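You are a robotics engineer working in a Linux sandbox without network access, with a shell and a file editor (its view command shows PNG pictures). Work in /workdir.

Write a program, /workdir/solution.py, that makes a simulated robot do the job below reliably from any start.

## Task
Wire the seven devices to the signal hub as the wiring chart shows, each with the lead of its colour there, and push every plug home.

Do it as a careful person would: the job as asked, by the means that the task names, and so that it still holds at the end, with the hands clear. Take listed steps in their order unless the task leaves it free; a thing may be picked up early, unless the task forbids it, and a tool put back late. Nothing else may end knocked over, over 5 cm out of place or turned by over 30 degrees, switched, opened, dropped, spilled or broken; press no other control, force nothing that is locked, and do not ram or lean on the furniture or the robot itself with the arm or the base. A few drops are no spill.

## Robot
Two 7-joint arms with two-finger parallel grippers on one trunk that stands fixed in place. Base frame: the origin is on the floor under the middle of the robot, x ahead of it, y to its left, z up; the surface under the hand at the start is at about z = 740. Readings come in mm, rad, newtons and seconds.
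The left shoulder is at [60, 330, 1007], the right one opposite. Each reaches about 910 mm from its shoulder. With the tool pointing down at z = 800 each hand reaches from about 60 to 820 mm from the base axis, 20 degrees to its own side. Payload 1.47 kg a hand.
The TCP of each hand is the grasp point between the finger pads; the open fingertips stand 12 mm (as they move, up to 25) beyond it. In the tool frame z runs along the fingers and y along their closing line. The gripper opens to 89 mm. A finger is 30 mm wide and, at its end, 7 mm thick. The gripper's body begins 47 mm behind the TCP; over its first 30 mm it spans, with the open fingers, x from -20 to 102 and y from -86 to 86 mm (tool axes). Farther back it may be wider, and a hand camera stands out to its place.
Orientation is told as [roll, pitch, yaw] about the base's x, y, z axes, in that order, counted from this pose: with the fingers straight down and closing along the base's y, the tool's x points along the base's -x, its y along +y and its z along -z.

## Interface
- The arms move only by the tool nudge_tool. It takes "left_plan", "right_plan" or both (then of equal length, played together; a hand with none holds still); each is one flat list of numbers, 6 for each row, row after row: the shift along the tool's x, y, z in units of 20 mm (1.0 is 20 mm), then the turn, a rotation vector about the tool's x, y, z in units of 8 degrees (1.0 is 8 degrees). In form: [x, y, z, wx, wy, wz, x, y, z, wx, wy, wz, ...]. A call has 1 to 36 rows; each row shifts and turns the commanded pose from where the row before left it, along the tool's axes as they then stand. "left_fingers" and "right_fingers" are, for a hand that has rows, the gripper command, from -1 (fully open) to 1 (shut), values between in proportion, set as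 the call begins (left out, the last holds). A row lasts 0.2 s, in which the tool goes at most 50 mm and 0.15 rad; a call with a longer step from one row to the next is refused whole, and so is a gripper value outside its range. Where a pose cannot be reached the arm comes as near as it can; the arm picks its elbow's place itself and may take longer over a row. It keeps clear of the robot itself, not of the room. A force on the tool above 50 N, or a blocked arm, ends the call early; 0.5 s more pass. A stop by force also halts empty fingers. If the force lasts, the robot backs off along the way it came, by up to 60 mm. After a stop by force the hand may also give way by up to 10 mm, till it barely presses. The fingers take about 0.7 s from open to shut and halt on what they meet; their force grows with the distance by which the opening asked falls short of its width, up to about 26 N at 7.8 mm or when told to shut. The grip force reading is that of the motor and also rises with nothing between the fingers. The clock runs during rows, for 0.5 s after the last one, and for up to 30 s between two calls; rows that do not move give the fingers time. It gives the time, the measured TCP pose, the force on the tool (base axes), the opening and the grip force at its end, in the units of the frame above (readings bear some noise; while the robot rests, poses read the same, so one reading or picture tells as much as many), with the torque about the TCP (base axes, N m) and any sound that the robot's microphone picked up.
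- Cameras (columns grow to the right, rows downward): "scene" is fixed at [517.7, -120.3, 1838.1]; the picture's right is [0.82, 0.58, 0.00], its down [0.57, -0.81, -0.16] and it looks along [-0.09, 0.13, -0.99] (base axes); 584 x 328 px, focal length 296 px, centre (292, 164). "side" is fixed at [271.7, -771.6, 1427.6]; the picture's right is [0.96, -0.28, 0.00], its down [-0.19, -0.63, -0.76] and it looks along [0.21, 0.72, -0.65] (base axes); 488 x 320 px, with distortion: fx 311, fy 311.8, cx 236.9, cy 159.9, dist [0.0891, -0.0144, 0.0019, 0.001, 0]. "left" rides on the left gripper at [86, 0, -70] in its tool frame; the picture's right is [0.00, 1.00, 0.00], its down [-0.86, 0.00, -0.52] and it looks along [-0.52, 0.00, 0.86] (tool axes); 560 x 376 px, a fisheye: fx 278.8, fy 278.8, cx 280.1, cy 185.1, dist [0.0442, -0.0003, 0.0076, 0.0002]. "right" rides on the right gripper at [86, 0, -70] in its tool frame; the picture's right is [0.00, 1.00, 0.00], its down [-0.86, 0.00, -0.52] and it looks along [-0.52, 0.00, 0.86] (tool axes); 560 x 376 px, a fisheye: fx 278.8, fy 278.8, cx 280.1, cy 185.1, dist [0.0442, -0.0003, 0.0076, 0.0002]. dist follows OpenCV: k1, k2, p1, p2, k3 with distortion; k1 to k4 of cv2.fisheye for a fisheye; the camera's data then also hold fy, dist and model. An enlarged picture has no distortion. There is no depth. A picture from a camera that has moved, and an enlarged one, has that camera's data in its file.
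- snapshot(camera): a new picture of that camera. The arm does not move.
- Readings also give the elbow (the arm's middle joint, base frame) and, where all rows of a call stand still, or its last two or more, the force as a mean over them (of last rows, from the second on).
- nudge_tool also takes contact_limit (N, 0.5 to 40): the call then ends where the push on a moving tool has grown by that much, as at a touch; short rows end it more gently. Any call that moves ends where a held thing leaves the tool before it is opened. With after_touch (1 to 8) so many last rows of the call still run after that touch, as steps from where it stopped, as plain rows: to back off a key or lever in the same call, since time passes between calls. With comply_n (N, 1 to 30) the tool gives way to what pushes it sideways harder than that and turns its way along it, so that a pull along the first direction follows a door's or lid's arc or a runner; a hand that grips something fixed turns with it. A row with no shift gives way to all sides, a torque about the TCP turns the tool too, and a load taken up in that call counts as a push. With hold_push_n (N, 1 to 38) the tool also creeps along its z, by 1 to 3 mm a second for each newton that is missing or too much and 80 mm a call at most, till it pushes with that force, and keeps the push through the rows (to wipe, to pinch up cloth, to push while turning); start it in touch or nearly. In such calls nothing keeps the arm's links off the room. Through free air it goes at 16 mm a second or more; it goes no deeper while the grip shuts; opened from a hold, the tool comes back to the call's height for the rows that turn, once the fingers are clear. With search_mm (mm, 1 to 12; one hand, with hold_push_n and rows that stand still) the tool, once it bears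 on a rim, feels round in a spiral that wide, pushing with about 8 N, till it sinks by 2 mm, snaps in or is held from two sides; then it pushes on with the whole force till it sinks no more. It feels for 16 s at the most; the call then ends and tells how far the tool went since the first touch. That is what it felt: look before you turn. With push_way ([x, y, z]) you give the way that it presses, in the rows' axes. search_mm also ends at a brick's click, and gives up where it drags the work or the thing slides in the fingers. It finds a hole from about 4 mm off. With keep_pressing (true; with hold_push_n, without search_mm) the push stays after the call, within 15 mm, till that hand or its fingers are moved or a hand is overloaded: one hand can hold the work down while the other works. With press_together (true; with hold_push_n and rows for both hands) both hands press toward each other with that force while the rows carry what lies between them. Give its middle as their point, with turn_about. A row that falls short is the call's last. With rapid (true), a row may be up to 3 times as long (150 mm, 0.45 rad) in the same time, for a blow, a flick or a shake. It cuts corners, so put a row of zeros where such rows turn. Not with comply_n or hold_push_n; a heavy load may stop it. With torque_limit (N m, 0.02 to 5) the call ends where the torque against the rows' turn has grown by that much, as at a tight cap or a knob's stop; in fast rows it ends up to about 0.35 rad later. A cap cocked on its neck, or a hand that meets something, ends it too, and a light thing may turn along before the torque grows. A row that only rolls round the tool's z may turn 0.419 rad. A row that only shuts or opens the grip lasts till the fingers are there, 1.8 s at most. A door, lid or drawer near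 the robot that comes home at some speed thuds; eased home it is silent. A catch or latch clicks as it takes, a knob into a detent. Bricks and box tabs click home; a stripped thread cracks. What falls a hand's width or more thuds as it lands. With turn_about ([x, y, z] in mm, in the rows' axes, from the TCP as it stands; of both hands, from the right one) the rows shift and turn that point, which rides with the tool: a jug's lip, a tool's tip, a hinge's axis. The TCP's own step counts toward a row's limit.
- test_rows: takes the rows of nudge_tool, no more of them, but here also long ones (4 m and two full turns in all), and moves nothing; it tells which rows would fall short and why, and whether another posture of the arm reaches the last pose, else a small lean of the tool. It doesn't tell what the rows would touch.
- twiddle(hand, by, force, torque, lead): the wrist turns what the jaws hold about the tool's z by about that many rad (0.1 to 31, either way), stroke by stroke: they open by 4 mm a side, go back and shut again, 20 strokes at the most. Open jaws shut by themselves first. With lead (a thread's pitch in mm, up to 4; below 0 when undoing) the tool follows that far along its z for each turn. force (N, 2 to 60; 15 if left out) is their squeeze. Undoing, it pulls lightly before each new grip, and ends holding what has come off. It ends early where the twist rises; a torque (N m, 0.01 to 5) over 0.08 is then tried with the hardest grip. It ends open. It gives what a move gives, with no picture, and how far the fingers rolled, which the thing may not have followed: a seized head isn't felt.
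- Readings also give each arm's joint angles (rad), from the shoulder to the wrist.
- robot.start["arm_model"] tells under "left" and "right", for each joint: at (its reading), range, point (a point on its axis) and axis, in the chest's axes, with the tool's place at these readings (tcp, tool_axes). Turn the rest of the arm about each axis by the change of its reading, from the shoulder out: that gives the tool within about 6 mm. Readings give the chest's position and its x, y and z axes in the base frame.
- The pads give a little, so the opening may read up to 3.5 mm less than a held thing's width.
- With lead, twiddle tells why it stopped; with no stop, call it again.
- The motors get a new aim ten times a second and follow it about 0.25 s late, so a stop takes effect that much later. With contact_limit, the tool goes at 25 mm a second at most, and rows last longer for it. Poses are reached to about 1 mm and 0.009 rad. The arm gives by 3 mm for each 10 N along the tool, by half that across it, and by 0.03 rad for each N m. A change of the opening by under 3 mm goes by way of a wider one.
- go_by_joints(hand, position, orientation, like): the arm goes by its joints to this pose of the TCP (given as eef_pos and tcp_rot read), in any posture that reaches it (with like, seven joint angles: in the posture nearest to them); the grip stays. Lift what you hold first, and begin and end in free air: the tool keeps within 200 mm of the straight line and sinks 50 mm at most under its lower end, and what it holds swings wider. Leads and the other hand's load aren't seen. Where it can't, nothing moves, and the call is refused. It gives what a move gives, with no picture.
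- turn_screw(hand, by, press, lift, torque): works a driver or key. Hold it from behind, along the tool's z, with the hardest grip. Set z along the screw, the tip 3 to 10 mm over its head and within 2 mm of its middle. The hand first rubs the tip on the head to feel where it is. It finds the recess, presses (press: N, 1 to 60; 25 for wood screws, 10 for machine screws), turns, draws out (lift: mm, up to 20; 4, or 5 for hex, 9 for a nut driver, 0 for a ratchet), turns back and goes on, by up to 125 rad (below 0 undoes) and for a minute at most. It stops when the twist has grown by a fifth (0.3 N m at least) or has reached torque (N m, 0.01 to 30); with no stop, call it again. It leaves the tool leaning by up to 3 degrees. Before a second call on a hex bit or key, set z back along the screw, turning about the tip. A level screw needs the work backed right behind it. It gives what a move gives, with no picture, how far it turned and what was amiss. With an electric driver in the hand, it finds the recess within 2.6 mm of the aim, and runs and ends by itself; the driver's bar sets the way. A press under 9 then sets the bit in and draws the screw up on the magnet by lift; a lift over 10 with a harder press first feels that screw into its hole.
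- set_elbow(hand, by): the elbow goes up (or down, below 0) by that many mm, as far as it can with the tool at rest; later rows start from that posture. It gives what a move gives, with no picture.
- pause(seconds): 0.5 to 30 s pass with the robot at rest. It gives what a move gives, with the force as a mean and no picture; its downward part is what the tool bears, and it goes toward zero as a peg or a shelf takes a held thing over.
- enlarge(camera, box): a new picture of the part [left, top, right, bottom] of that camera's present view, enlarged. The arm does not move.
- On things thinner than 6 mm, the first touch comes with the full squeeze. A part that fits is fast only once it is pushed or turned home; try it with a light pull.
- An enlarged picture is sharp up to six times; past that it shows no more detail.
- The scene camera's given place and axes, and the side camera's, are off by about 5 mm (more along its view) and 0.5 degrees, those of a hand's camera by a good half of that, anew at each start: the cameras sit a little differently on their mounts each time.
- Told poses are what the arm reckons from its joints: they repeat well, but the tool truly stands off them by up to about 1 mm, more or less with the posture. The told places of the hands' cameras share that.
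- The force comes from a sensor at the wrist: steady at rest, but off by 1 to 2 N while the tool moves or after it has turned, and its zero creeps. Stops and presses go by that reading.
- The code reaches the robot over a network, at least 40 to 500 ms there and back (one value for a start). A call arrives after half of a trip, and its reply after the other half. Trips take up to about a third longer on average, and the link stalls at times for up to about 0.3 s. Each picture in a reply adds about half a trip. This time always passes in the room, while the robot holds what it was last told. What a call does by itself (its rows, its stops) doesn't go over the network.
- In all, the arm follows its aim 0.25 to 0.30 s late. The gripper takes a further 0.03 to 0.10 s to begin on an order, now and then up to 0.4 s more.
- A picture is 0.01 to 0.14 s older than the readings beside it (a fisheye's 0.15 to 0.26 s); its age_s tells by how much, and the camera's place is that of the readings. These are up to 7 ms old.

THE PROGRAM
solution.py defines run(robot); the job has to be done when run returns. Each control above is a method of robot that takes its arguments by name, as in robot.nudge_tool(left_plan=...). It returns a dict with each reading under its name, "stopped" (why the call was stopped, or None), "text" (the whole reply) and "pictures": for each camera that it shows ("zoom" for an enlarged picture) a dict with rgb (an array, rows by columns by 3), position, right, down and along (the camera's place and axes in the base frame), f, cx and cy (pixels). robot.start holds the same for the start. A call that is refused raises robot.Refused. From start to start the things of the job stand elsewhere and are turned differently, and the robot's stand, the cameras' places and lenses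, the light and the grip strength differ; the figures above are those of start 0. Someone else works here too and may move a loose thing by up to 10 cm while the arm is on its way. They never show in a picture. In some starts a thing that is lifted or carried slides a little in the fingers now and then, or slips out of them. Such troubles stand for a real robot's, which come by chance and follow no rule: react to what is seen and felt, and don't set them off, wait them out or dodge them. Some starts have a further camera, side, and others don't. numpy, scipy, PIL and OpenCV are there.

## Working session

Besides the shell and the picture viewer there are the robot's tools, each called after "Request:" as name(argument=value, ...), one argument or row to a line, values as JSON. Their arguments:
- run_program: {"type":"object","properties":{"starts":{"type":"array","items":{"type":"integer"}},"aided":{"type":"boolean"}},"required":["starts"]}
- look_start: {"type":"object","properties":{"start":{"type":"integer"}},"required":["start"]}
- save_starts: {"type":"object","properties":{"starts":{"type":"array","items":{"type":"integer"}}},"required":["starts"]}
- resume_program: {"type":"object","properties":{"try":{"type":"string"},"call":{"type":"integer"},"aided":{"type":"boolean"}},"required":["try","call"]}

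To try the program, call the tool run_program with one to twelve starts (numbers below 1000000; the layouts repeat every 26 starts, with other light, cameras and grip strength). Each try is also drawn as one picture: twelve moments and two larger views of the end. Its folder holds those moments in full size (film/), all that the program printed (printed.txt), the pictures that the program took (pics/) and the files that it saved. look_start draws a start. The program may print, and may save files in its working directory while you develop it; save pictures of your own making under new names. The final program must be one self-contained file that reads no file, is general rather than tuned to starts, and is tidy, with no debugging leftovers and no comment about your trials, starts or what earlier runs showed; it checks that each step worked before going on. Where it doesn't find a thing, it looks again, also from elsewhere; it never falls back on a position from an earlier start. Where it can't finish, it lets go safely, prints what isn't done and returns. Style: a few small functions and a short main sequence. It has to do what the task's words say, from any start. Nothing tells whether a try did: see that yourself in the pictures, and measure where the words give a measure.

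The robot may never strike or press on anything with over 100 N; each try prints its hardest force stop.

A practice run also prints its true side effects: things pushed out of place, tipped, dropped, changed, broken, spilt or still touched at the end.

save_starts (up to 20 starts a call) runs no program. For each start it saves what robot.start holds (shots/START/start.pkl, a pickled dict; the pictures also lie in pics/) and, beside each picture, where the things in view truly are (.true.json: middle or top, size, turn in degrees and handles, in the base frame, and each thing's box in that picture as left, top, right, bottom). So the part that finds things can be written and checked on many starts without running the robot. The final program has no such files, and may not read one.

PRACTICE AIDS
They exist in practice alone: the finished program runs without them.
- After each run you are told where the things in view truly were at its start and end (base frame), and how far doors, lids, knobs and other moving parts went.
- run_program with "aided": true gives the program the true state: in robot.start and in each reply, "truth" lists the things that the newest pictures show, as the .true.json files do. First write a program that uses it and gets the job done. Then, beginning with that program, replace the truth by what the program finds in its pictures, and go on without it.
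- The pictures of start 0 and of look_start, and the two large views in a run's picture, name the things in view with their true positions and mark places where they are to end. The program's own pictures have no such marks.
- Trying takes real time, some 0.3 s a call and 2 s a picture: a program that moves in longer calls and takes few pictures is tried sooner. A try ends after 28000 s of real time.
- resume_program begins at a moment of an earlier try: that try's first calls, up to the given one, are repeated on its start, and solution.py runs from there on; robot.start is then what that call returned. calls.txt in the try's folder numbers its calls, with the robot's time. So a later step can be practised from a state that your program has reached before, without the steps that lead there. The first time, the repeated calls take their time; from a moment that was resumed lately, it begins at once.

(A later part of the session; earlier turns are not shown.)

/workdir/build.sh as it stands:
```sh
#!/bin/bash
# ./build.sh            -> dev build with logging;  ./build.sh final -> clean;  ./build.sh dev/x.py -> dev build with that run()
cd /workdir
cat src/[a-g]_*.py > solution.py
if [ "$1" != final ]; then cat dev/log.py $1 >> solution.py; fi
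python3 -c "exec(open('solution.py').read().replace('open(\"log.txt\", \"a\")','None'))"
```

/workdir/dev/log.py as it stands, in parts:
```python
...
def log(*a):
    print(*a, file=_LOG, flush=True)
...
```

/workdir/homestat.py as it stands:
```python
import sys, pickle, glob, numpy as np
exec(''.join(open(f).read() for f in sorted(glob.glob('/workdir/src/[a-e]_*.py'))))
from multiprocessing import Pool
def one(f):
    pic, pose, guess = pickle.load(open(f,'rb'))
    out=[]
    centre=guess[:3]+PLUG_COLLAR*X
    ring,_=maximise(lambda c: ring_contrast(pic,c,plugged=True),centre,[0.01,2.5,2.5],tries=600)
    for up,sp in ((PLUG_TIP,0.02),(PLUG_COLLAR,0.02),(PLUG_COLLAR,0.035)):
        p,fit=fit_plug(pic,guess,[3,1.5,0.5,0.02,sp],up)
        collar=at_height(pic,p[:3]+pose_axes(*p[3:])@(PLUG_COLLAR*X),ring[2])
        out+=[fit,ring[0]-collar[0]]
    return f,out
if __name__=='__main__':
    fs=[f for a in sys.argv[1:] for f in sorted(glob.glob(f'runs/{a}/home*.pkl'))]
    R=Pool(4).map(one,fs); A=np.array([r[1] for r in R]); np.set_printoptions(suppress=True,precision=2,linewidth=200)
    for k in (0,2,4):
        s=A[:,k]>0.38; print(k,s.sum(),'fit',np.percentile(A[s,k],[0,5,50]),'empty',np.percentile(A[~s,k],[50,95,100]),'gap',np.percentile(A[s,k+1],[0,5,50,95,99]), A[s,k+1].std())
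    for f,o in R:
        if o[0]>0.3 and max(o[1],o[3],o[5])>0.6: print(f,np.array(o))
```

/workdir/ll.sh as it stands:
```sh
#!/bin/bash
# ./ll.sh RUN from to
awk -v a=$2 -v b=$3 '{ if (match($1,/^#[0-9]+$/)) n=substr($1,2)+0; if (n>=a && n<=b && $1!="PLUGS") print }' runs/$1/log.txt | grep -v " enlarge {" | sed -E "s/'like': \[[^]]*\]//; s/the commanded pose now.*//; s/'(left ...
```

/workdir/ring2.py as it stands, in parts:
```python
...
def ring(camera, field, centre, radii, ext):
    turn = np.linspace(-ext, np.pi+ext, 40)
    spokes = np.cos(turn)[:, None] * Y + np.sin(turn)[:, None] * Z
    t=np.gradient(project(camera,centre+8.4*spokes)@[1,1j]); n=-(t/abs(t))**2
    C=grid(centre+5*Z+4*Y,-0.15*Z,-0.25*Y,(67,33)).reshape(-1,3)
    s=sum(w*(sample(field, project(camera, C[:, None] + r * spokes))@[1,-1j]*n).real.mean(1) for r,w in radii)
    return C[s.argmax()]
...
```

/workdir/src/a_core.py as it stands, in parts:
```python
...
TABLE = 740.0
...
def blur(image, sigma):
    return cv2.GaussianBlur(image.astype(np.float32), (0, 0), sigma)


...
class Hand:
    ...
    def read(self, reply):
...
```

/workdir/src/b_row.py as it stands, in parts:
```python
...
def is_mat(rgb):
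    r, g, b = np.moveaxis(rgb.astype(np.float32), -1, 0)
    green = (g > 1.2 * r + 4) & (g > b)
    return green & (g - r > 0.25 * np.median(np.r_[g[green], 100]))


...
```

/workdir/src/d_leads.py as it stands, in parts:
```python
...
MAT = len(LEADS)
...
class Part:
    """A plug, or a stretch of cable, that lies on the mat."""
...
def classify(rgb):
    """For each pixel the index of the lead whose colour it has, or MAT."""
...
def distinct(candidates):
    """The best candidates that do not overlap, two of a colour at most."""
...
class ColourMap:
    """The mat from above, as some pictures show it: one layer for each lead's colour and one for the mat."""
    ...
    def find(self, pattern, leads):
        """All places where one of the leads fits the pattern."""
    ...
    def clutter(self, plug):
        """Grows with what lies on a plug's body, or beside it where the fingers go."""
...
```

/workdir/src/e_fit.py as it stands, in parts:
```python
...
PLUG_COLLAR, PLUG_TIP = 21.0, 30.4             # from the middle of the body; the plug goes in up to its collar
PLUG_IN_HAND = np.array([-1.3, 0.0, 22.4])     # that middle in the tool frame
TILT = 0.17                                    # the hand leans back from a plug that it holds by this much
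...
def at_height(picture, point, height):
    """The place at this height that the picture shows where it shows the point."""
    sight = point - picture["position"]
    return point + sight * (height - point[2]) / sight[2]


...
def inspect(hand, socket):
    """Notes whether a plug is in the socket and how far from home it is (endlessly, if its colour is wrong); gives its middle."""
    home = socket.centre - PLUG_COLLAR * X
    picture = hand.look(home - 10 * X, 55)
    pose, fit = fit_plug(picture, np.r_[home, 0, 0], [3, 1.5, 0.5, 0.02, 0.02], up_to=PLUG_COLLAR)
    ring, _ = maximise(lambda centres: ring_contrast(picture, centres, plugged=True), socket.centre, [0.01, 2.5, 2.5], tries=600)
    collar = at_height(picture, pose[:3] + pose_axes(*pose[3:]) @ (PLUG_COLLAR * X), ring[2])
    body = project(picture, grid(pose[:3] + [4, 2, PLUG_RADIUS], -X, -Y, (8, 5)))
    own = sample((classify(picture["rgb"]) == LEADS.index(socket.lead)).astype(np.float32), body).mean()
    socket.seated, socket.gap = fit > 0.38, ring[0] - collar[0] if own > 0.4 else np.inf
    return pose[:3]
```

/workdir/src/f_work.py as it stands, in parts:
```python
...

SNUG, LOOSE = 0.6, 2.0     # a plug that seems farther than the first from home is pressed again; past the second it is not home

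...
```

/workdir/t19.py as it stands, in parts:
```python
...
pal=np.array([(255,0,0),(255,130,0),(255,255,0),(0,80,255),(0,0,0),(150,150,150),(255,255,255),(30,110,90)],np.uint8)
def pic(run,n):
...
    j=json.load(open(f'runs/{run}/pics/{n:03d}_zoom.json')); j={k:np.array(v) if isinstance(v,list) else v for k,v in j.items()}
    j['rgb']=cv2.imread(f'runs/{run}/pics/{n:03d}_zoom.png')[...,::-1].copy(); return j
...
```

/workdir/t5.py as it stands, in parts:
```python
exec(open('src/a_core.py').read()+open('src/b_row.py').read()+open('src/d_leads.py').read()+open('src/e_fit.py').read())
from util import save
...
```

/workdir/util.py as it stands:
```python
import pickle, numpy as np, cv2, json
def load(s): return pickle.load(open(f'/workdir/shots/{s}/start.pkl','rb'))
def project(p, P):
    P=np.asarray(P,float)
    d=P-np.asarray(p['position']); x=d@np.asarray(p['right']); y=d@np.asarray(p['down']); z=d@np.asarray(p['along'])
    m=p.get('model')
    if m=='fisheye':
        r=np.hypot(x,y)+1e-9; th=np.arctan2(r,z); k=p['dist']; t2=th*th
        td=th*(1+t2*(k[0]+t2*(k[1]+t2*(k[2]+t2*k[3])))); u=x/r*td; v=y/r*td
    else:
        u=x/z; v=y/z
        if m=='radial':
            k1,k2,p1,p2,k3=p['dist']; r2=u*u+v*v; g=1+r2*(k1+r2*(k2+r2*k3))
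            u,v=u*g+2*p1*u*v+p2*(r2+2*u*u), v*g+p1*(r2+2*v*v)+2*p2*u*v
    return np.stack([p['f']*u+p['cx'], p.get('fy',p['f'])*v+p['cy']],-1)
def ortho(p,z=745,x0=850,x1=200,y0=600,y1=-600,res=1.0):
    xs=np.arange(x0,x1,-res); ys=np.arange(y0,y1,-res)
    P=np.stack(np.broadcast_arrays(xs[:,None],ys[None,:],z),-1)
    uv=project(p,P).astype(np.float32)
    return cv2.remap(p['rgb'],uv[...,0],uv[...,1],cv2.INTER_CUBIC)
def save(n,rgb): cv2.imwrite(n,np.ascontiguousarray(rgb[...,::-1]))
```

View /workdir/view/a.png

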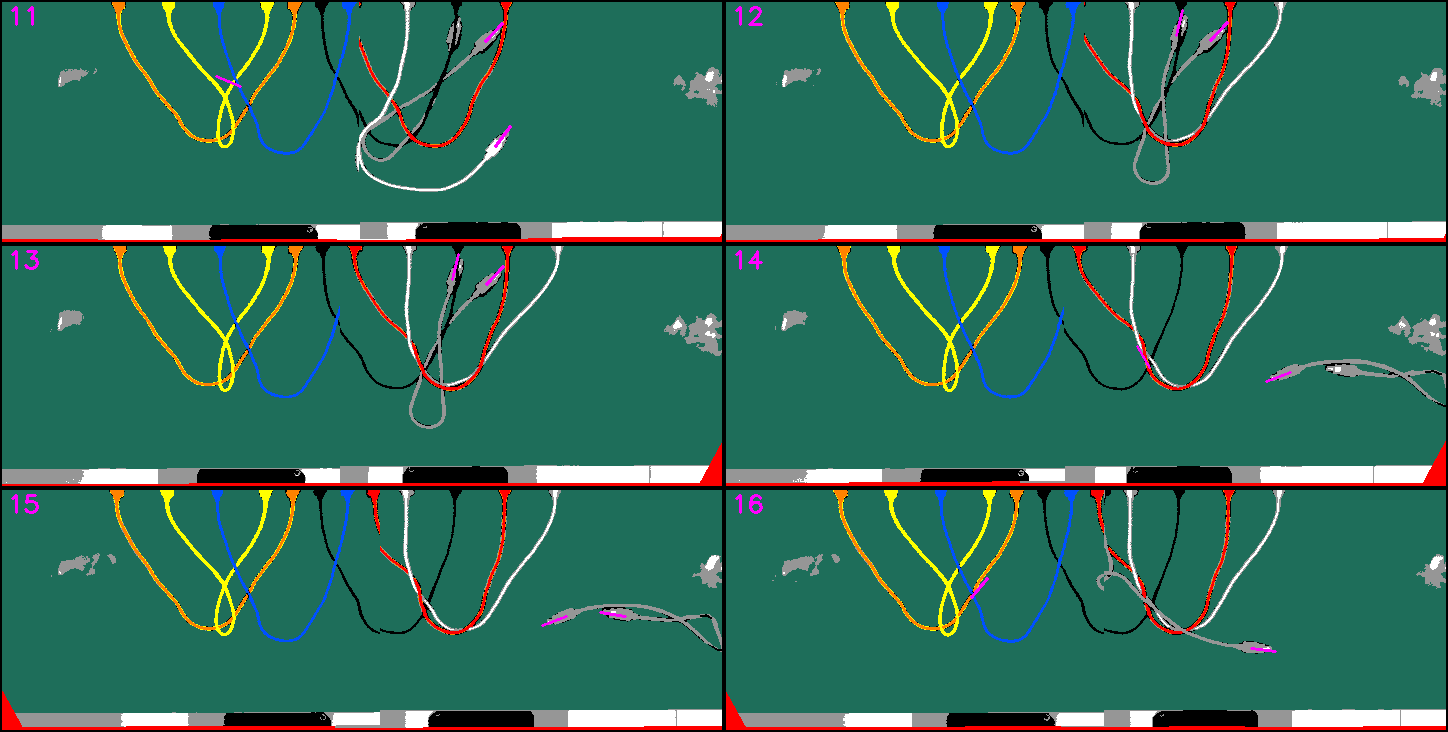

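```bash
cd /workdir && sed -i 's/^    for f,o in R:/    pickle.dump(R,open("homestat.pkl","wb"))\n    for f,o in R:/; s/for up,sp in ((PLUG_TIP,0.02),(PLUG_COLLAR,0.02),(PLUG_COLLAR,0.035)):/for up,sp in ((PLUG_COLLAR,0.035),):/; s/for k in (0,2,4)/for k in (0,)/; s/max(o\[1\],o\[3\],o\[5\])>0.6/(o[1]>-0.35 or o[1]<-1.5 or "025" in f)/' homestat.py && python3 homestat.py '019_*' '023_*' '024_*' '025_*'; ./ll.sh 024_start42 321 333 150; grep -n "#33[0-3] enlarge" runs/024_start42/log.txt; cat t19.py; cat src/d_leads.py
```

```text
0 290 fit [0.45 0.5  0.54] empty [0.11 0.14 0.15] gap [-2.06 -1.3  -0.89 -0.28  1.77] 0.4680287838764493
runs/019_start34/home347.pkl [ 0.52 -0.03]
runs/019_start34/home350.pkl [ 0.49 -1.54]
runs/019_start34/home353.pkl [0.49 0.13]
runs/019_start34/home372.pkl [ 0.53 -0.21]
runs/019_start35/home313.pkl [ 0.52 -1.66]
runs/019_start35/home393.pkl [ 0.52 -1.53]
runs/023_start36/home315.pkl [ 0.52 -1.67]
runs/023_start36/home399.pkl [ 0.54 -1.95]
runs/023_start37/home474.pkl [0.55 0.22]
runs/023_start39/home340.pkl [ 0.51 -2.03]
runs/023_start41/home490.pkl [ 0.54 -2.06]
runs/024_start43/home480.pkl [0.58 1.79]
runs/024_start43/home489.pkl [0.59 1.6 ]
runs/024_start43/home494.pkl [0.51 1.77]
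runs/024_start43/home505.pkl [0.59 0.51]
runs/024_start43/home514.pkl [0.58 0.43]
runs/024_start44/home350.pkl [ 0.52 -1.71]
runs/025_start43/home12.pkl [0.54 0.31]
runs/025_start43/home14.pkl [0.53 0.24]
runs/025_start43/home2.pkl [0.51 1.83]
runs/025_start43/home23.pkl [ 0.53 -0.2 ]
runs/025_start43/home25.pkl [ 0.53 -0.09]
runs/025_start43/home4.pkl [0.51 1.81]
runs/025_start43/home72.pkl [ 0.53 -0.42]
   #321 t603 r rows4 {} at [344.5, -419.6, 861.7] [0.0, -0.171, -0.002] F[0.1, -0.2, -0.4] op26.5 J[-2.17, 1.7, 1.94, 2.79, -1.36, 1.68, -2.52]  
STEP 14 call 321
   #322 t606 l rows8 {f: 0.42, f: 0.42} at [384.8, 286.5, 1069.6] [-0.002, -0.005, 0.005] F[0.5, -0.4, -0.4] op26.0 J[-1.46, 1.16, 2.33, 2.15, -0.78, 
   #322 t606 r rows8 {f: 0.42, f: 0.42} at [384.9, -183.7, 1070.5] [0.0, 0.002, -0.004] F[0.0, 0.0, -0.6] op26.5 J[-1.24, 0.97, 2.25, 2.08, -0.71, 1.7
   #323 t606 l rows0 {'hand': 'left'} at [384.8, 286.5, 1069.6] [-0.002, -0.005, 0.005] F[0.6, 0.1, 0.0] op26.0 J[-1.46, 1.16, 2.33, 2.15, -0.78, 1.88
   #324 t607 r rows0 {'hand': 'right'} at [384.5, -183.8, 1070.0] [0.0, 0.0, -0.002] F[-0.2, 0.0, -0.3] op26.5 J[-1.25, 0.97, 2.25, 2.09, -0.71, 1.74,
PICK  r grey [ 384. -285.] 112
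   #329 t616 l rows33 {} at [401.1, 449.6, 1100.9] [-0.002, 0.004, -0.003] F[0.4, -0.4, -0.1] op26.0 J[-1.61, 1.27, 2.35, 1.92, -0.93, 2.13, -2.52]  
   #329 t616 r rows33 {} at [391.6, -302.9, 841.6] [-0.002, -0.171, 1.965] F[0.6, -0.2, 0.6] op26.5 J[-2.21, 0.34, 2.18, 2.65, -0.17, 0.77, 1.31]  
TROUBLE the grey lead is not where it was seen
   #331 t623 l rows31 {} at [399.9, 450.1, 1099.8] [0.0, 0.004, -0.003] F[0.2, -0.3, -0.1] op26.0 J[-1.61, 1.27, 2.35, 1.93, -0.93, 2.13, -2.52]  
   #331 t623 r rows31 {} at [400.7, -450.1, 1100.2] [0.0, 0.003, 0.002] F[0.2, 0.1, 0.0] op26.5 J[-1.66, 1.22, 2.32, 1.94, -0.89, 2.07, -2.56]  
   #332 t624 l rows0 {'hand': 'left'} at [399.9, 450.0, 1099.6] [-0.002, 0.004, -0.003] F[0.2, -0.5, -0.2] op26.0 J[-1.63, 1.26, 2.34, 1.93, -0.92, 2.
   #333 t625 r rows0 {'hand': 'right'} at [400.2, -450.0, 1099.9] [0.0, 0.002, 0.002] F[0.0, -0.4, -0.3] op26.5 J[-1.64, 1.25, 2.34, 1.93, -0.91, 2.1,
STEP 15 call 333
481:   #330 enlarge {'camera': 'right', 'box': [188, 79, 373, 264]} 
import glob,pickle,re,sys,json
exec(''.join(open(f).read() for f in sorted(glob.glob('src/[a-g]_*.py'))))
from util import save
pal=np.array([(255,0,0),(255,130,0),(255,255,0),(0,80,255),(0,0,0),(150,150,150),(255,255,255),(30,110,90)],np.uint8)
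def pic(run,n):
    calls=[int(m) for m in re.findall(r"#(\d+) enlarge",open(f'runs/{run}/log.txt').read())]
    n=sorted(int(re.findall(r'\d+',f)[-1]) for f in glob.glob(f'runs/{run}/pics/*_zoom.png'))[calls.index(n)]
    j=json.load(open(f'runs/{run}/pics/{n:03d}_zoom.json')); j={k:np.array(v) if isinstance(v,list) else v for k,v in j.items()}
    j['rgb']=cv2.imread(f'runs/{run}/pics/{n:03d}_zoom.png')[...,::-1].copy(); return j
if __name__=='__main__':
    top=[];bot=[]
    for a in sys.argv[1:]:
        run,n=a.split('/'); p=pic(run,int(n)); im=cv2.resize(p['rgb'],(220,220),interpolation=cv2.INTER_AREA); cv2.putText(im,a[9:],(3,14),0,.5,(255,0,255),1)
        top.append(im); bot.append(cv2.resize(pal[classify(p['rgb'])],(220,220),interpolation=cv2.INTER_AREA))
        print(a,np.median(p['rgb'][is_mat(p['rgb'])],0))
    save('view/a.png',np.vstack([np.hstack(top),np.hstack(bot)]))


# ---------------------------------------------------------------- the leads on the mat

LEADS = list(INKS)
MAT = len(LEADS)
PLUG_RADIUS = 7.5


@dataclass
class Part:
    """A plug, or a stretch of cable, that lies on the mat."""
    lead: str
    centre: np.ndarray
    yaw: float
    score: float
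    pitch: float = 0.0


def classify(rgb):
    """For each pixel the index of the lead whose colour it has, or MAT."""
    mat_brightness = float(np.median(np.r_[rgb[is_mat(rgb), 1], 100]))
    colours = blur(rgb, 0.6) / mat_brightness
    hue, saturation, value = np.moveaxis(cv2.cvtColor(colours, cv2.COLOR_RGB2HSV), -1, 0)
    r, g, b = np.moveaxis(colours, -1, 0)
    green = (g - r > 0.28 * np.minimum(g + 0.3, 1)) & (g + 0.05 > b)
    vivid = (saturation > 0.35) & (saturation * value > 0.25)
    by_hue = np.array([0, 1, 2, MAT, 3, 0])[np.digitize(hue, [13, 40, 100, 195, 290])]
    white = np.clip(min(235, 4.7 * mat_brightness ** 0.75) / mat_brightness, 1, 2)
    return np.select([green, vivid], [MAT, by_hue], 4 + np.digitize(g, [0.72, white]))


def plug_pattern(strips):
    """Weights of the lead's own colour and of bare mat around the middle of a plug's body, as seen from above."""
    own = (strips(-9, 9, 0, 6) + 0.3 * strips(-20, -12, 0, 3) + 0.3 * strips(-36, -22, 0, 2) - strips(-10, 12, 11, 15)
           - 0.5 * strips(-32, -19, 7, 11) - 0.3 * strips(14, 30, 0, 5) - 0.3 * strips(36, 44, 0, 6))
    return own, -0.5 * strips(12, 20, 0, 5) - 0.2 * strips(22, 28, 0, 2.5)


def cable_pattern(strips):
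    """The same for a stretch of cable with room for the fingers on both sides."""
    return 0.5 * strips(-20, 20, 0, 1.6), 0.6 * strips(-24, 24, 6, 24)


def distinct(candidates):
    """The best candidates that do not overlap, two of a colour at most."""
    parts = []
    for part in sorted(candidates, key=lambda part: -part.score):
        offsets = [(part.centre - other.centre) @ pose_axes(other.yaw, 0.0) for other in parts]
        if (all(abs(along) > 32 or abs(across) > 11 for along, across, _ in offsets)
                and sum(other.lead == part.lead for other in parts) < 2):
            parts.append(part)
    return parts


class ColourMap:
    """The mat from above, as some pictures show it: one layer for each lead's colour and one for the mat."""
    CELL = 1.5

    def __init__(self, pictures, corner, size):
        self.corner = np.array([*corner, TABLE + PLUG_RADIUS])
        self.points = grid(self.corner, -self.CELL * X, -self.CELL * Y, [int(side / self.CELL) for side in size])
        self.layers = np.zeros((MAT + 1, *self.points.shape[:2]), np.float32)
        nearest = np.full(self.points.shape[:2], np.inf)
        for picture in pictures:
            labels, pixels = classify(picture["rgb"]), project(picture, self.points)
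            layers = np.array([sample((labels == k).astype(np.float32), pixels, 0) for k in range(MAT + 1)])
            distance = np.where(layers.sum(0) > 0.99, np.linalg.norm(self.points - picture["position"], axis=-1), np.inf)
            self.layers = np.where(distance < nearest, layers, self.layers)
            nearest = np.minimum(nearest, distance)

    def at(self, image, points):
        return sample(image, (self.corner - points)[..., 1::-1] / self.CELL, 0)

    def on_mat(self):
        outline = cv2.findNonZero((blur(self.layers[MAT], 2) > 0.9).astype(np.uint8))
        inside = np.zeros(self.points.shape[:2], np.uint8)
        return (inside if outline is None else cv2.fillConvexPoly(inside, cv2.convexHull(outline), 1)) > 0

    def find(self, pattern, leads):
        """All places where one of the leads fits the pattern."""
        reach = 30
        yaws = np.radians(np.arange(-180, 180, 7.5))[:, None]
        back, right = np.mgrid[-reach:reach + 1, -reach:reach + 1].reshape(2, -1) * self.CELL
        along, across = -back * np.cos(yaws) - right * np.sin(yaws), abs(back * np.sin(yaws) - right * np.cos(yaws))

        def strips(start, end, inner, outer):
            inside = (along >= start) & (along <= end) & (across >= inner) & (across <= outer)
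            return (inside / inside.sum(1, keepdims=True)).astype(np.float32).T

        own, mat = pattern(strips)
        padded = np.pad(self.layers, ((0, 0), (reach, reach), (reach, reach)), mode="edge")
        windows = np.lib.stride_tricks.sliding_window_view(padded, (2 * reach + 1,) * 2, (1, 2))
        on_mat, parts = self.on_mat(), []
        for lead in leads:
            index = LEADS.index(lead)
            solid = blur(self.layers[index], 2.7 if pattern is plug_pattern else 0.7) > 0.6
            rows, columns = np.nonzero(solid & on_mat)
            scores = (windows[index, rows, columns].reshape(-1, back.size) @ own
                      + windows[MAT, rows, columns].reshape(-1, back.size) @ mat)
            parts += [Part(lead, self.points[rows[k], columns[k]], yaws[scores[k].argmax(), 0], scores[k].max())
                      for k in np.flatnonzero(scores.max(1, initial=0) > 0.95)]
        return parts

    def clutter(self, plug):
        """Grows with what lies on a plug's body, or beside it where the fingers go."""
        def share(layer, along, across):
            a, s = np.meshgrid(np.linspace(*along, 20), np.outer([1, -1], np.linspace(*across, 8)))
            points = plug.centre + a[..., None] * heading(plug.yaw) + s[..., None] * heading(plug.yaw + np.pi / 2)
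            return self.at(self.layers[layer], points).mean()

        return 6 * (1 - share(LEADS.index(plug.lead), (-9, 9), (0, 5))) + 4 * (1 - share(MAT, (-17, 15), (12, 24)))
```

```bash
cd /workdir && python3 - <<'E'
p='src/e_fit.py'; s=open(p).read()
s=s.replace("[3, 1.5, 0.5, 0.02, 0.02], up_to","[3, 1.5, 0.5, 0.02, 0.035], up_to")
s=s.replace("socket.seated, socket.gap = fit > 0.38, ring[0] - collar[0] if own > 0.4 else np.inf","socket.seated, socket.gap = fit > 0.32, ring[0] + RING_DEPTH - collar[0] if own > 0.4 else np.inf")
s=s.replace("PLUG_IN_HAND = np","RING_DEPTH = 0.9                               # a collar that is home sits this deep in the socket's ring\nPLUG_IN_HAND = np",1)
open(p,'w').write(s)
p='src/f_work.py'; s=open(p).read()
s=s.replace("SNUG, LOOSE = 0.6, 2.0","SNUG, LOOSE = 0.7, 2.0")
open(p,'w').write(s)
E
sed -n 1,12p src/e_fit.py; grep -n "enlarge" runs/024_start42/log.txt | sed -n '/#29[0-9] \|#32[5-9] \|#330\|#34[0-2]/p' | cut -c1-100; python3 t19.py 024_start42/298 024_start42/327 024_start42/328 024_start42/330 024_start42/343
```

```text
# ---------------------------------------------------------------- a plug from close by

PLUG_COLLAR, PLUG_TIP = 21.0, 30.4             # from the middle of the body; the plug goes in up to its collar
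RING_DEPTH = 0.9                               # a collar that is home sits this deep in the socket's ring
PLUG_IN_HAND = np.array([-1.3, 0.0, 22.4])     # that middle in the tool frame
TILT = 0.17                                    # the hand leans back from a plug that it holds by this much


def body_edges():
    """Points on the edges of a plug's eight-sided body. Each has a place and a tangent, both as a length along the plug
426:   #293 enlarge {'camera': 'left', 'box': [73, 0, 302, 229]} 
427:   #294 enlarge {'camera': 'left', 'box': [258, 0, 487, 229]} 
428:   #295 enlarge {'camera': 'right', 'box': [72, 0, 302, 229]} 
429:   #296 enlarge {'camera': 'right', 'box': [257, 0, 487, 229]} 
434:   #298 enlarge {'camera': 'left', 'box': [189, 97, 370, 278]} 
473:   #325 enlarge {'camera': 'left', 'box': [73, 0, 303, 230]} 
474:   #326 enlarge {'camera': 'left', 'box': [258, 0, 488, 230]} 
475:   #327 enlarge {'camera': 'right', 'box': [73, 0, 302, 229]} 
476:   #328 enlarge {'camera': 'right', 'box': [258, 0, 487, 229]} 
481:   #330 enlarge {'camera': 'right', 'box': [188, 79, 373, 264]} 
495:   #340 enlarge {'camera': 'right', 'box': [258, 0, 488, 229]} 
024_start42/298 [ 55. 126.  97.]
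024_start42/327 [ 54. 136. 108.]
024_start42/328 [ 49. 133. 107.]
024_start42/330 [ 65. 146. 119.]
024_start42/343 [ 60. 151. 120.]
```

View /workdir/view/a.png

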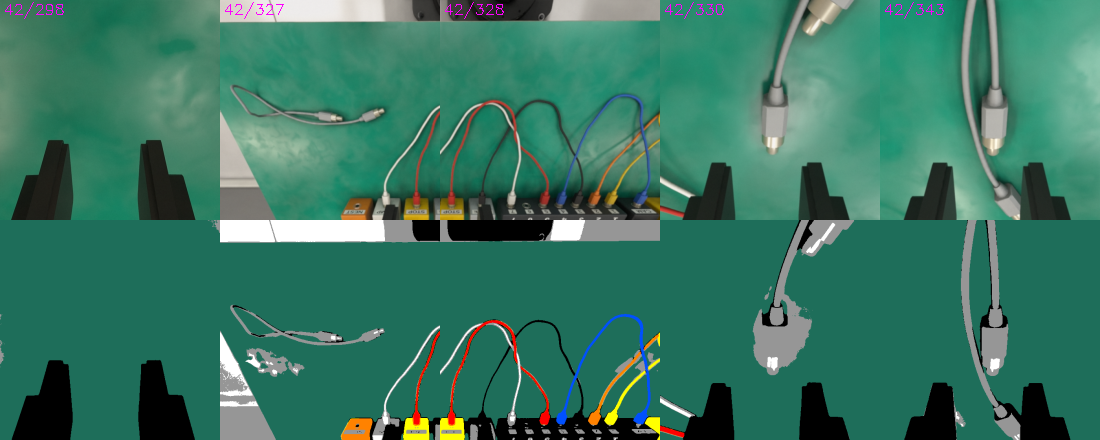

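```bash
cd /workdir && cat > t23.py <<'E'
import glob,pickle,re,sys,json
from t19 import *
import t19
old_classify=classify
def new_classify(picture, share=0.55, low=0.1):
    rgb=picture["rgb"]
    mat_brightness = float(np.median(np.r_[rgb[is_mat(rgb), 1], 100]))
    colours = blur(rgb, 0.6) / mat_brightness
    hue, saturation, value = np.moveaxis(cv2.cvtColor(colours, cv2.COLOR_RGB2HSV), -1, 0)
    r, g, b = np.moveaxis(colours, -1, 0)
    size = int(24 * picture["f"] / (picture["position"][2] - TABLE))
    around = cv2.morphologyEx(blur(g - r, 2), cv2.MORPH_CLOSE, np.ones((size, size)))
    green = (g - r > np.clip(share * around, low, 0.28 * np.minimum(g + 0.3, 1))) & (g + 0.05 > b)
    vivid = (saturation > 0.35) & (saturation * value > 0.25)
    by_hue = np.array([0, 1, 2, MAT, 3, 0])[np.digitize(hue, [13, 40, 100, 195, 290])]
    white = np.clip(min(235, 4.7 * mat_brightness ** 0.75) / mat_brightness, 1, 2)
    return np.select([green, vivid], [MAT, by_hue], 4 + np.digitize(g, [0.72, white]))
if __name__=='__main__':
    rows=[[],[],[]]
    for a in sys.argv[1:]:
        run,n=a.split('/'); p=pic(run,int(n)); im=cv2.resize(p['rgb'],(260,260),interpolation=cv2.INTER_AREA); cv2.putText(im,a[9:],(3,14),0,.5,(255,0,255),1)
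        rows[0].append(im)
        for k,l in ((1,old_classify(p['rgb'])),(2,new_classify(p))): rows[k].append(cv2.resize(pal[l],(260,260),interpolation=cv2.INTER_AREA))
    save('view/a.png',np.vstack([np.hstack(r) for r in rows]))
E
python3 t23.py 024_start42/294 024_start42/327 024_start42/328 024_start42/330 024_start42/343
```

```text
(no output)
```

View /workdir/view/a.png

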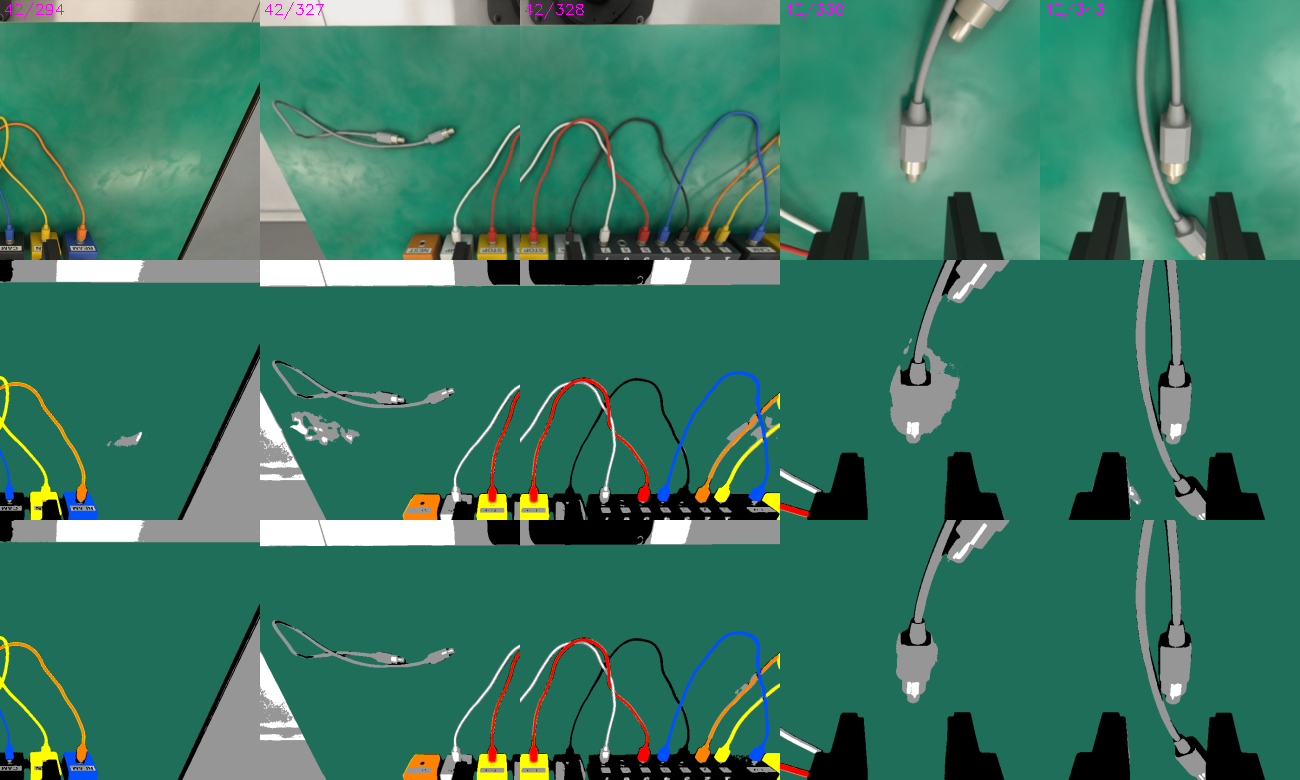

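```bash
cd /workdir && python3 - <<'E'
p='src/d_leads.py'; s=open(p).read()
old=s[s.index("def classify"):s.index("    vivid =")]
new='''def classify(picture):
    """For each pixel the index of the lead whose colour it has, or MAT. Where glare pales the mat, less green will do."""
    rgb, lead_width = picture["rgb"], int(24 * picture["f"] / (picture["position"][2] - TABLE))
    mat_brightness = float(np.median(np.r_[rgb[is_mat(rgb), 1], 100]))
    colours = blur(rgb, 0.6) / mat_brightness
    hue, saturation, value = np.moveaxis(cv2.cvtColor(colours, cv2.COLOR_RGB2HSV), -1, 0)
    r, g, b = np.moveaxis(colours, -1, 0)
    bare = cv2.morphologyEx(blur(g - r, 2), cv2.MORPH_CLOSE, np.ones((lead_width, lead_width), np.uint8))
    green = (g - r > np.clip(0.55 * bare, 0.1, 0.28 * np.minimum(g + 0.3, 1))) & (g + 0.05 > b)
'''
s=s.replace(old,new).replace('classify(picture["rgb"])','classify(picture)')
open(p,'w').write(s)
p='src/e_fit.py'; s=open(p).read(); s=s.replace('classify(picture["rgb"])','classify(picture)'); open(p,'w').write(s)
E
sed -i "s/classify(p\['rgb'\])/classify(p)/" t19.py
cat > t24.py <<'E'
import glob,pickle,re,sys,json,numpy as np,cv2,types
from multiprocessing import Pool
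def load(d):
    m=types.ModuleType('m'+d.replace('/','')); sys.modules[m.__name__]=m
    exec(''.join(open(f).read() for f in sorted(glob.glob(d+'/[a-g]_*.py'))),m.__dict__); return m
O,N=load('old/src_024'),load('src')
def one(f):
    pic,pose,guess=pickle.load(open(f,'rb')); out=[]
    for M in (O,N):
        c=M.ColourMap([pic],pose[:2]+66,(132,132))
        found=M.distinct([p for p in c.find(M.plug_pattern,M.LEADS) if np.linalg.norm(p.centre[:2]-pose[:2])<12])
        out.append((found[0].lead,round(float(found[0].score),2),round(float(c.clutter(M.Part(found[0].lead,M.at_height(pic,pose[:3],747.5),pose[3],0))),1)) if found else (None,0,0))
    return f,out
if __name__=='__main__':
    fs=[f for a in sys.argv[1:] for f in sorted(glob.glob(f'runs/{a}/hover*.pkl'))]
    R=Pool(2).map(one,fs); print(len(R))
    for f,(o,n) in R:
        if o[0]!=n[0] or abs(o[1]-n[1])>0.05 or abs(o[2]-n[2])>0.3: print(f,o,n)
    for lead in N.LEADS:
        a=np.array([(o[1],n[1],o[2],n[2]) for f,(o,n) in R if o[0]==lead]); print(lead,len(a),a.mean(0).round(2),a.min(0)[:2])
E
time python3 t24.py '018_*' '019_*' '023_*' '024_*'
```

```text
286
runs/018_start30/hover559.pkl ('grey', 1.1, 8.7) ('yellow', 0.99, 1.7)
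runs/019_start35/hover321.pkl ('black', 1.42, 1.5) ('black', 1.48, 1.0)
runs/019_start35/hover43.pkl ('orange', 1.58, 1.3) ('orange', 1.58, 0.5)
runs/023_start36/hover509.pkl ('grey', 1.22, 0.9) ('grey', 1.27, 0.8)
runs/023_start39/hover126.pkl ('yellow', 1.53, 0.6) ('yellow', 1.51, 0.0)
runs/024_start43/hover153.pkl ('grey', 1.2, 1.1) ('grey', 1.27, 1.0)
runs/024_start44/hover187.pkl ('yellow', 1.59, 1.2) ('yellow', 1.59, 0.7)
red 38 [1.54 1.54 0.12 0.12] [1.32 1.32]
orange 36 [1.57 1.57 0.16 0.12] [1.47 1.47]
yellow 38 [1.53 1.53 0.29 0.25] [1.12 1.12]
blue 38 [1.55 1.55 0.11 0.11] [1.35 1.35]
black 44 [1.47 1.47 0.49 0.47] [1.12 1.16]
grey 46 [1.28 1.28 0.65 0.49] [1.01 0.99]
white 45 [1.45 1.45 0.76 0.75] [1.26 1.26]
real	0m44.573s
user	1m20.802s
sys	0m3.131s
```

```bash
cd /workdir && cat > t25.py <<'E'
from t24 import *
def pics(run):
    txt=open(f'runs/{run}/log.txt').read()
    calls=[int(m) for m in re.findall(r"#(\d+) enlarge",txt)]
    files=sorted(int(re.findall(r'\d+',f)[-1]) for f in glob.glob(f'runs/{run}/pics/*_zoom.png'))
    out=[]
    for m in re.finditer(r"((?:   #\d+ enlarge.*\n){4})PLUGS",txt):
        out.append((run,[files[calls.index(int(n))] for n in re.findall(r"#(\d+)",m[1])],m[1][4:8]))
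    return out
def load_pic(run,n):
    j=json.load(open(f'runs/{run}/pics/{n:03d}_zoom.json')); j={k:np.array(v) if isinstance(v,list) else v for k,v in j.items()}
    j['rgb']=cv2.imread(f'runs/{run}/pics/{n:03d}_zoom.png')[...,::-1].copy(); return j
def two(job):
    run,ns,call=job; P=[load_pic(run,n) for n in ns]
    st=max((f for f in glob.glob(f'runs/{run}/state*.pkl') if int(re.findall(r'\d+',f)[-1])<int(call.split()[0])),key=lambda f:int(re.findall(r'\d+',f)[-1]))
    so,err=pickle.load(open(st,'rb')); front,middle,_=np.mean([so[0][0],so[-1][0]],0)
    loose=sorted({l for c,l,s in so if not s}); out=[]
    for M in (O,N):
        found=[p for v in (P[:2],P[2:]) for p in M.ColourMap(v,(front-12,middle+600),(360,1200)).find(M.plug_pattern,loose)]
        out.append(M.distinct([p for p in found if p.centre[0]<front-22]))
    def only(a,b): return [(p.lead,p.centre[:2].round().tolist(),round(float(p.score),2)) for p in a if not any(q.lead==p.lead and np.linalg.norm(p.centre-q.centre)<10 for q in b)]
    return run,call,len(out[0]),only(*out),only(*out[::-1])
if __name__=='__main__':
    jobs=[j for a in sys.argv[1:] for r in sorted(glob.glob('runs/'+a)) for j in pics(r[5:])[::2]]
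    R=Pool(2).map(two,jobs); print(len(R),sum(r[2] for r in R))
    for r in R:
        if r[3] or r[4]: print(r[0],r[1],'old only',r[3],'new only',r[4])
E
time python3 t25.py '023_*' '024_*'
```

```text
86 597
023_start36 278  old only [('black', [579.0, -40.0], 1.04)] new only [('black', [559.0, -93.0], 1.18)]
023_start36 336  old only [('black', [561.0, -93.0], 1.04)] new only []
023_start36 416  old only [('grey', [576.0, -52.0], 1.29)] new only [('grey', [562.0, -43.0], 1.32)]
023_start37 55 e old only [('orange', [599.0, 205.0], 0.97)] new only []
024_start42 202  old only [('grey', [447.0, 207.0], 1.09)] new only [('grey', [519.0, -124.0], 1.25)]
024_start42 247  old only [('grey', [447.0, 207.0], 1.12)] new only [('grey', [519.0, -123.0], 1.29)]
024_start42 293  old only [('grey', [523.0, -114.0], 1.22)] new only [('grey', [522.0, -124.0], 1.33)]
024_start42 325  old only [('grey', [420.0, -61.0], 1.37)] new only [('grey', [382.0, -378.0], 1.23)]
024_start42 363  old only [('grey', [439.0, 174.0], 1.34)] new only [('grey', [370.0, -105.0], 1.03)]
real	0m52.632s
user	1m38.152s
sys	0m5.309s
```

```bash
cd /workdir && cat src/c_chart.py; ./build.sh final; cat > unused.py <<'E'
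import ast,re,collections
s=open('solution.py').read(); t=ast.parse(s)
names=collections.Counter(re.findall(r'\w+',re.sub(r'""".*?"""|#.*','',s,flags=re.S*0)))
defs=set()
for n in ast.walk(t):
    if isinstance(n,(ast.FunctionDef,ast.ClassDef)): defs.add(n.name)
    if isinstance(n,ast.alias): defs.add(n.asname or n.name)
    if isinstance(n,ast.Name) and isinstance(n.ctx,ast.Store): defs.add(n.id)
    if isinstance(n,ast.Attribute) and isinstance(n.ctx,ast.Store): defs.add(n.attr)
    if isinstance(n,ast.arg): defs.add(n.arg)
print('once:',[d for d in defs if names[d]<2])
for f in ast.walk(t):
    if isinstance(f,ast.FunctionDef):
        st={n.id for n in ast.walk(f) if isinstance(n,ast.Name) and isinstance(n.ctx,ast.Store)}|{a.arg for a in f.args.args}
        ld={n.id for n in ast.walk(f) if isinstance(n,ast.Name) and isinstance(n.ctx,ast.Load)}
        if st-ld-{'_','self'}: print(f.name,st-ld)
print(len(s.splitlines()),'lines; longest',max(map(len,s.splitlines())), sum(len(l)>125 for l in s.splitlines()))
E
python3 unused.py; ./build.sh
```

```text
# ---------------------------------------------------------------- the wiring chart

ROW_HEIGHTS = 33.3 * np.arange(3, -4, -1)      # on the board, from its middle row
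NAME_MIDDLE, PORT_MIDDLE = 147.5, -154.5       # on the board, to the left of its middle
INKS = dict(red=(0.9, 0.2, 0.2), orange=(1, 0.55, 0.2), yellow=(1, 0.85, 0.2), blue=(0.25, 0.4, 0.85),
            black=(0.25, 0.25, 0.25), grey=(0.68, 0.68, 0.7), white=(1, 1, 1))


def find_chart(picture, pose):
    """The board's pose near the given one, from the edges of its colour bars and dark port boxes."""
    edges = []
    for row, s in product(ROW_HEIGHTS, (-1, 1)):
        edges += [(0, y, row + 13 * s, 0, 0, s) for y in (-135, -142, -168, -175)]
        edges += [(0, y, row + 7 * s, 0, 0, s) for y in (100, 50, -60, -120)]
        edges += [(0, y, row + z * s, 0, way, 0) for y, z, way in ((-180, 2, -1), (-180, 8, -1), (-129, 10, 1), (106, 3, 1))]
    points, normals = np.hsplit(np.array(edges, float), 2)
    image = np.log(blur(picture["rgb"].min(2), 0.7) + 15)

    def contrast(poses, widths):
        turns = pose_axes(poses[:, 3], poses[:, 4]).swapaxes(1, 2)

        def seen(offset):
            return sample(image, project(picture, poses[:, None, :3] + (points + offset * normals) @ turns))
        return np.mean([np.tanh(2 * (seen(width) - seen(-width))).mean(1) for width in widths], 0)

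    rough, _ = maximise(lambda poses: contrast(poses, [3.5]), pose, [25, 90, 4, 0.12, 0.02], tries=5000)
    pose, fit = maximise(lambda poses: contrast(poses, [0.7, 1.5]), rough, [4, 3, 2, 0.03, 0.02])
    if fit < 0.25:
        raise Trouble("the wiring chart is not in view")
    return pose


def lettering(image):
    """The dark letters in a grey picture, cut to their outline and scaled to one size, and how wide they are."""
    ink = (image < np.mean(np.percentile(image, [3, 90]))).astype(np.uint8)
    _, parts, stats, _ = cv2.connectedComponentsWithStats(ink)
    border = np.r_[parts[0], parts[-1], parts[:, 0], parts[:, -1]]
    large = stats[:, [cv2.CC_STAT_WIDTH, cv2.CC_STAT_HEIGHT]].min(1) > 0.2 * len(image)
    letters = (ink > 0) & ~np.isin(parts, border) & large[parts]
    left, top, width, height = cv2.boundingRect(letters.astype(np.uint8))
    if not width:
        raise Trouble("a label cannot be read")
    shape = blur(cv2.resize(letters[top:top + height, left:left + width].astype(np.float32), (64, 24)), 1.2).ravel()
    shape -= shape.mean()
    return shape / (np.linalg.norm(shape) + 1e-6), width / height


def read_chart(hand, row_middle, aside):
    """The colours of the chart's rows, and pictures of their device names followed by their port numbers."""
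    hand.approach(Pose([row_middle[0] - 120, row_middle[1] + aside, 1113], tilt=0.8))
    pose = np.r_[row_middle + [180, 0, 119], 0, -0.52]
    for radius in (1000, 270):
        picture = hand.look(pose[:3], radius)
        pose = find_chart(picture, pose)
    _, left, up = pose_axes(*pose[3:]).T

    def cells(middle, width, height, lift=0):
        corners = pose[:3] + (middle + width / 2) * left + (ROW_HEIGHTS[:, None] + lift + height / 2) * up
        return np.array([sample(picture["rgb"], project(picture, grid(corner, -up / 4, -left / 4, (4 * height, 4 * width))))
                         for corner in corners])

    bars, paper = np.median(cells(65, 60, 6), (1, 2)), np.median(cells(65, 60, 4, lift=16.6), (1, 2))
    _, inks = linear_sum_assignment(np.linalg.norm((bars / paper)[:, None] - list(INKS.values()), axis=-1))
    return [list(INKS)[k] for k in inks], [*cells(NAME_MIDDLE, 80, 23).mean(-1), *-cells(PORT_MIDDLE, 30, 23).mean(-1)]


def assign_leads(sockets, colours, entries):
    """Gives each socket the lead of the chart's row that shows its label."""
    labels = [lettering(socket.label) for socket in sockets]
    likeness = np.array([[shape @ other - 0.5 * abs(np.log(width / other_width)) for other, other_width in labels]
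                         for shape, width in map(lettering, entries)])
    rows, matches = linear_sum_assignment(-likeness)
    if len(sockets) != len(entries) or likeness[rows, matches].min() < 0.4:
        raise Trouble("the chart's entries do not match the labels")
    for colour, match in zip(2 * colours, matches):
        sockets[match].lead = colour


def survey(hands):
    """The sockets with the lead that each is to get; looks again from elsewhere if something cannot be read."""
    for aside in (0, 25, -25, 45):
        park(hands)
        try:
            sockets = survey_row(hands, aside)
            middle = np.mean([socket.centre for socket in sockets], 0)
            assign_leads(sockets, *read_chart(hands[int(middle[1] + 2 * aside < 0)], middle, 2 * aside))
            return sockets
        except Trouble as trouble:
            print("Looking again:", trouble)
    return []
once: ['run', '__sub__', '__add__', '__post_init__']
1064 lines; longest 131 10
```

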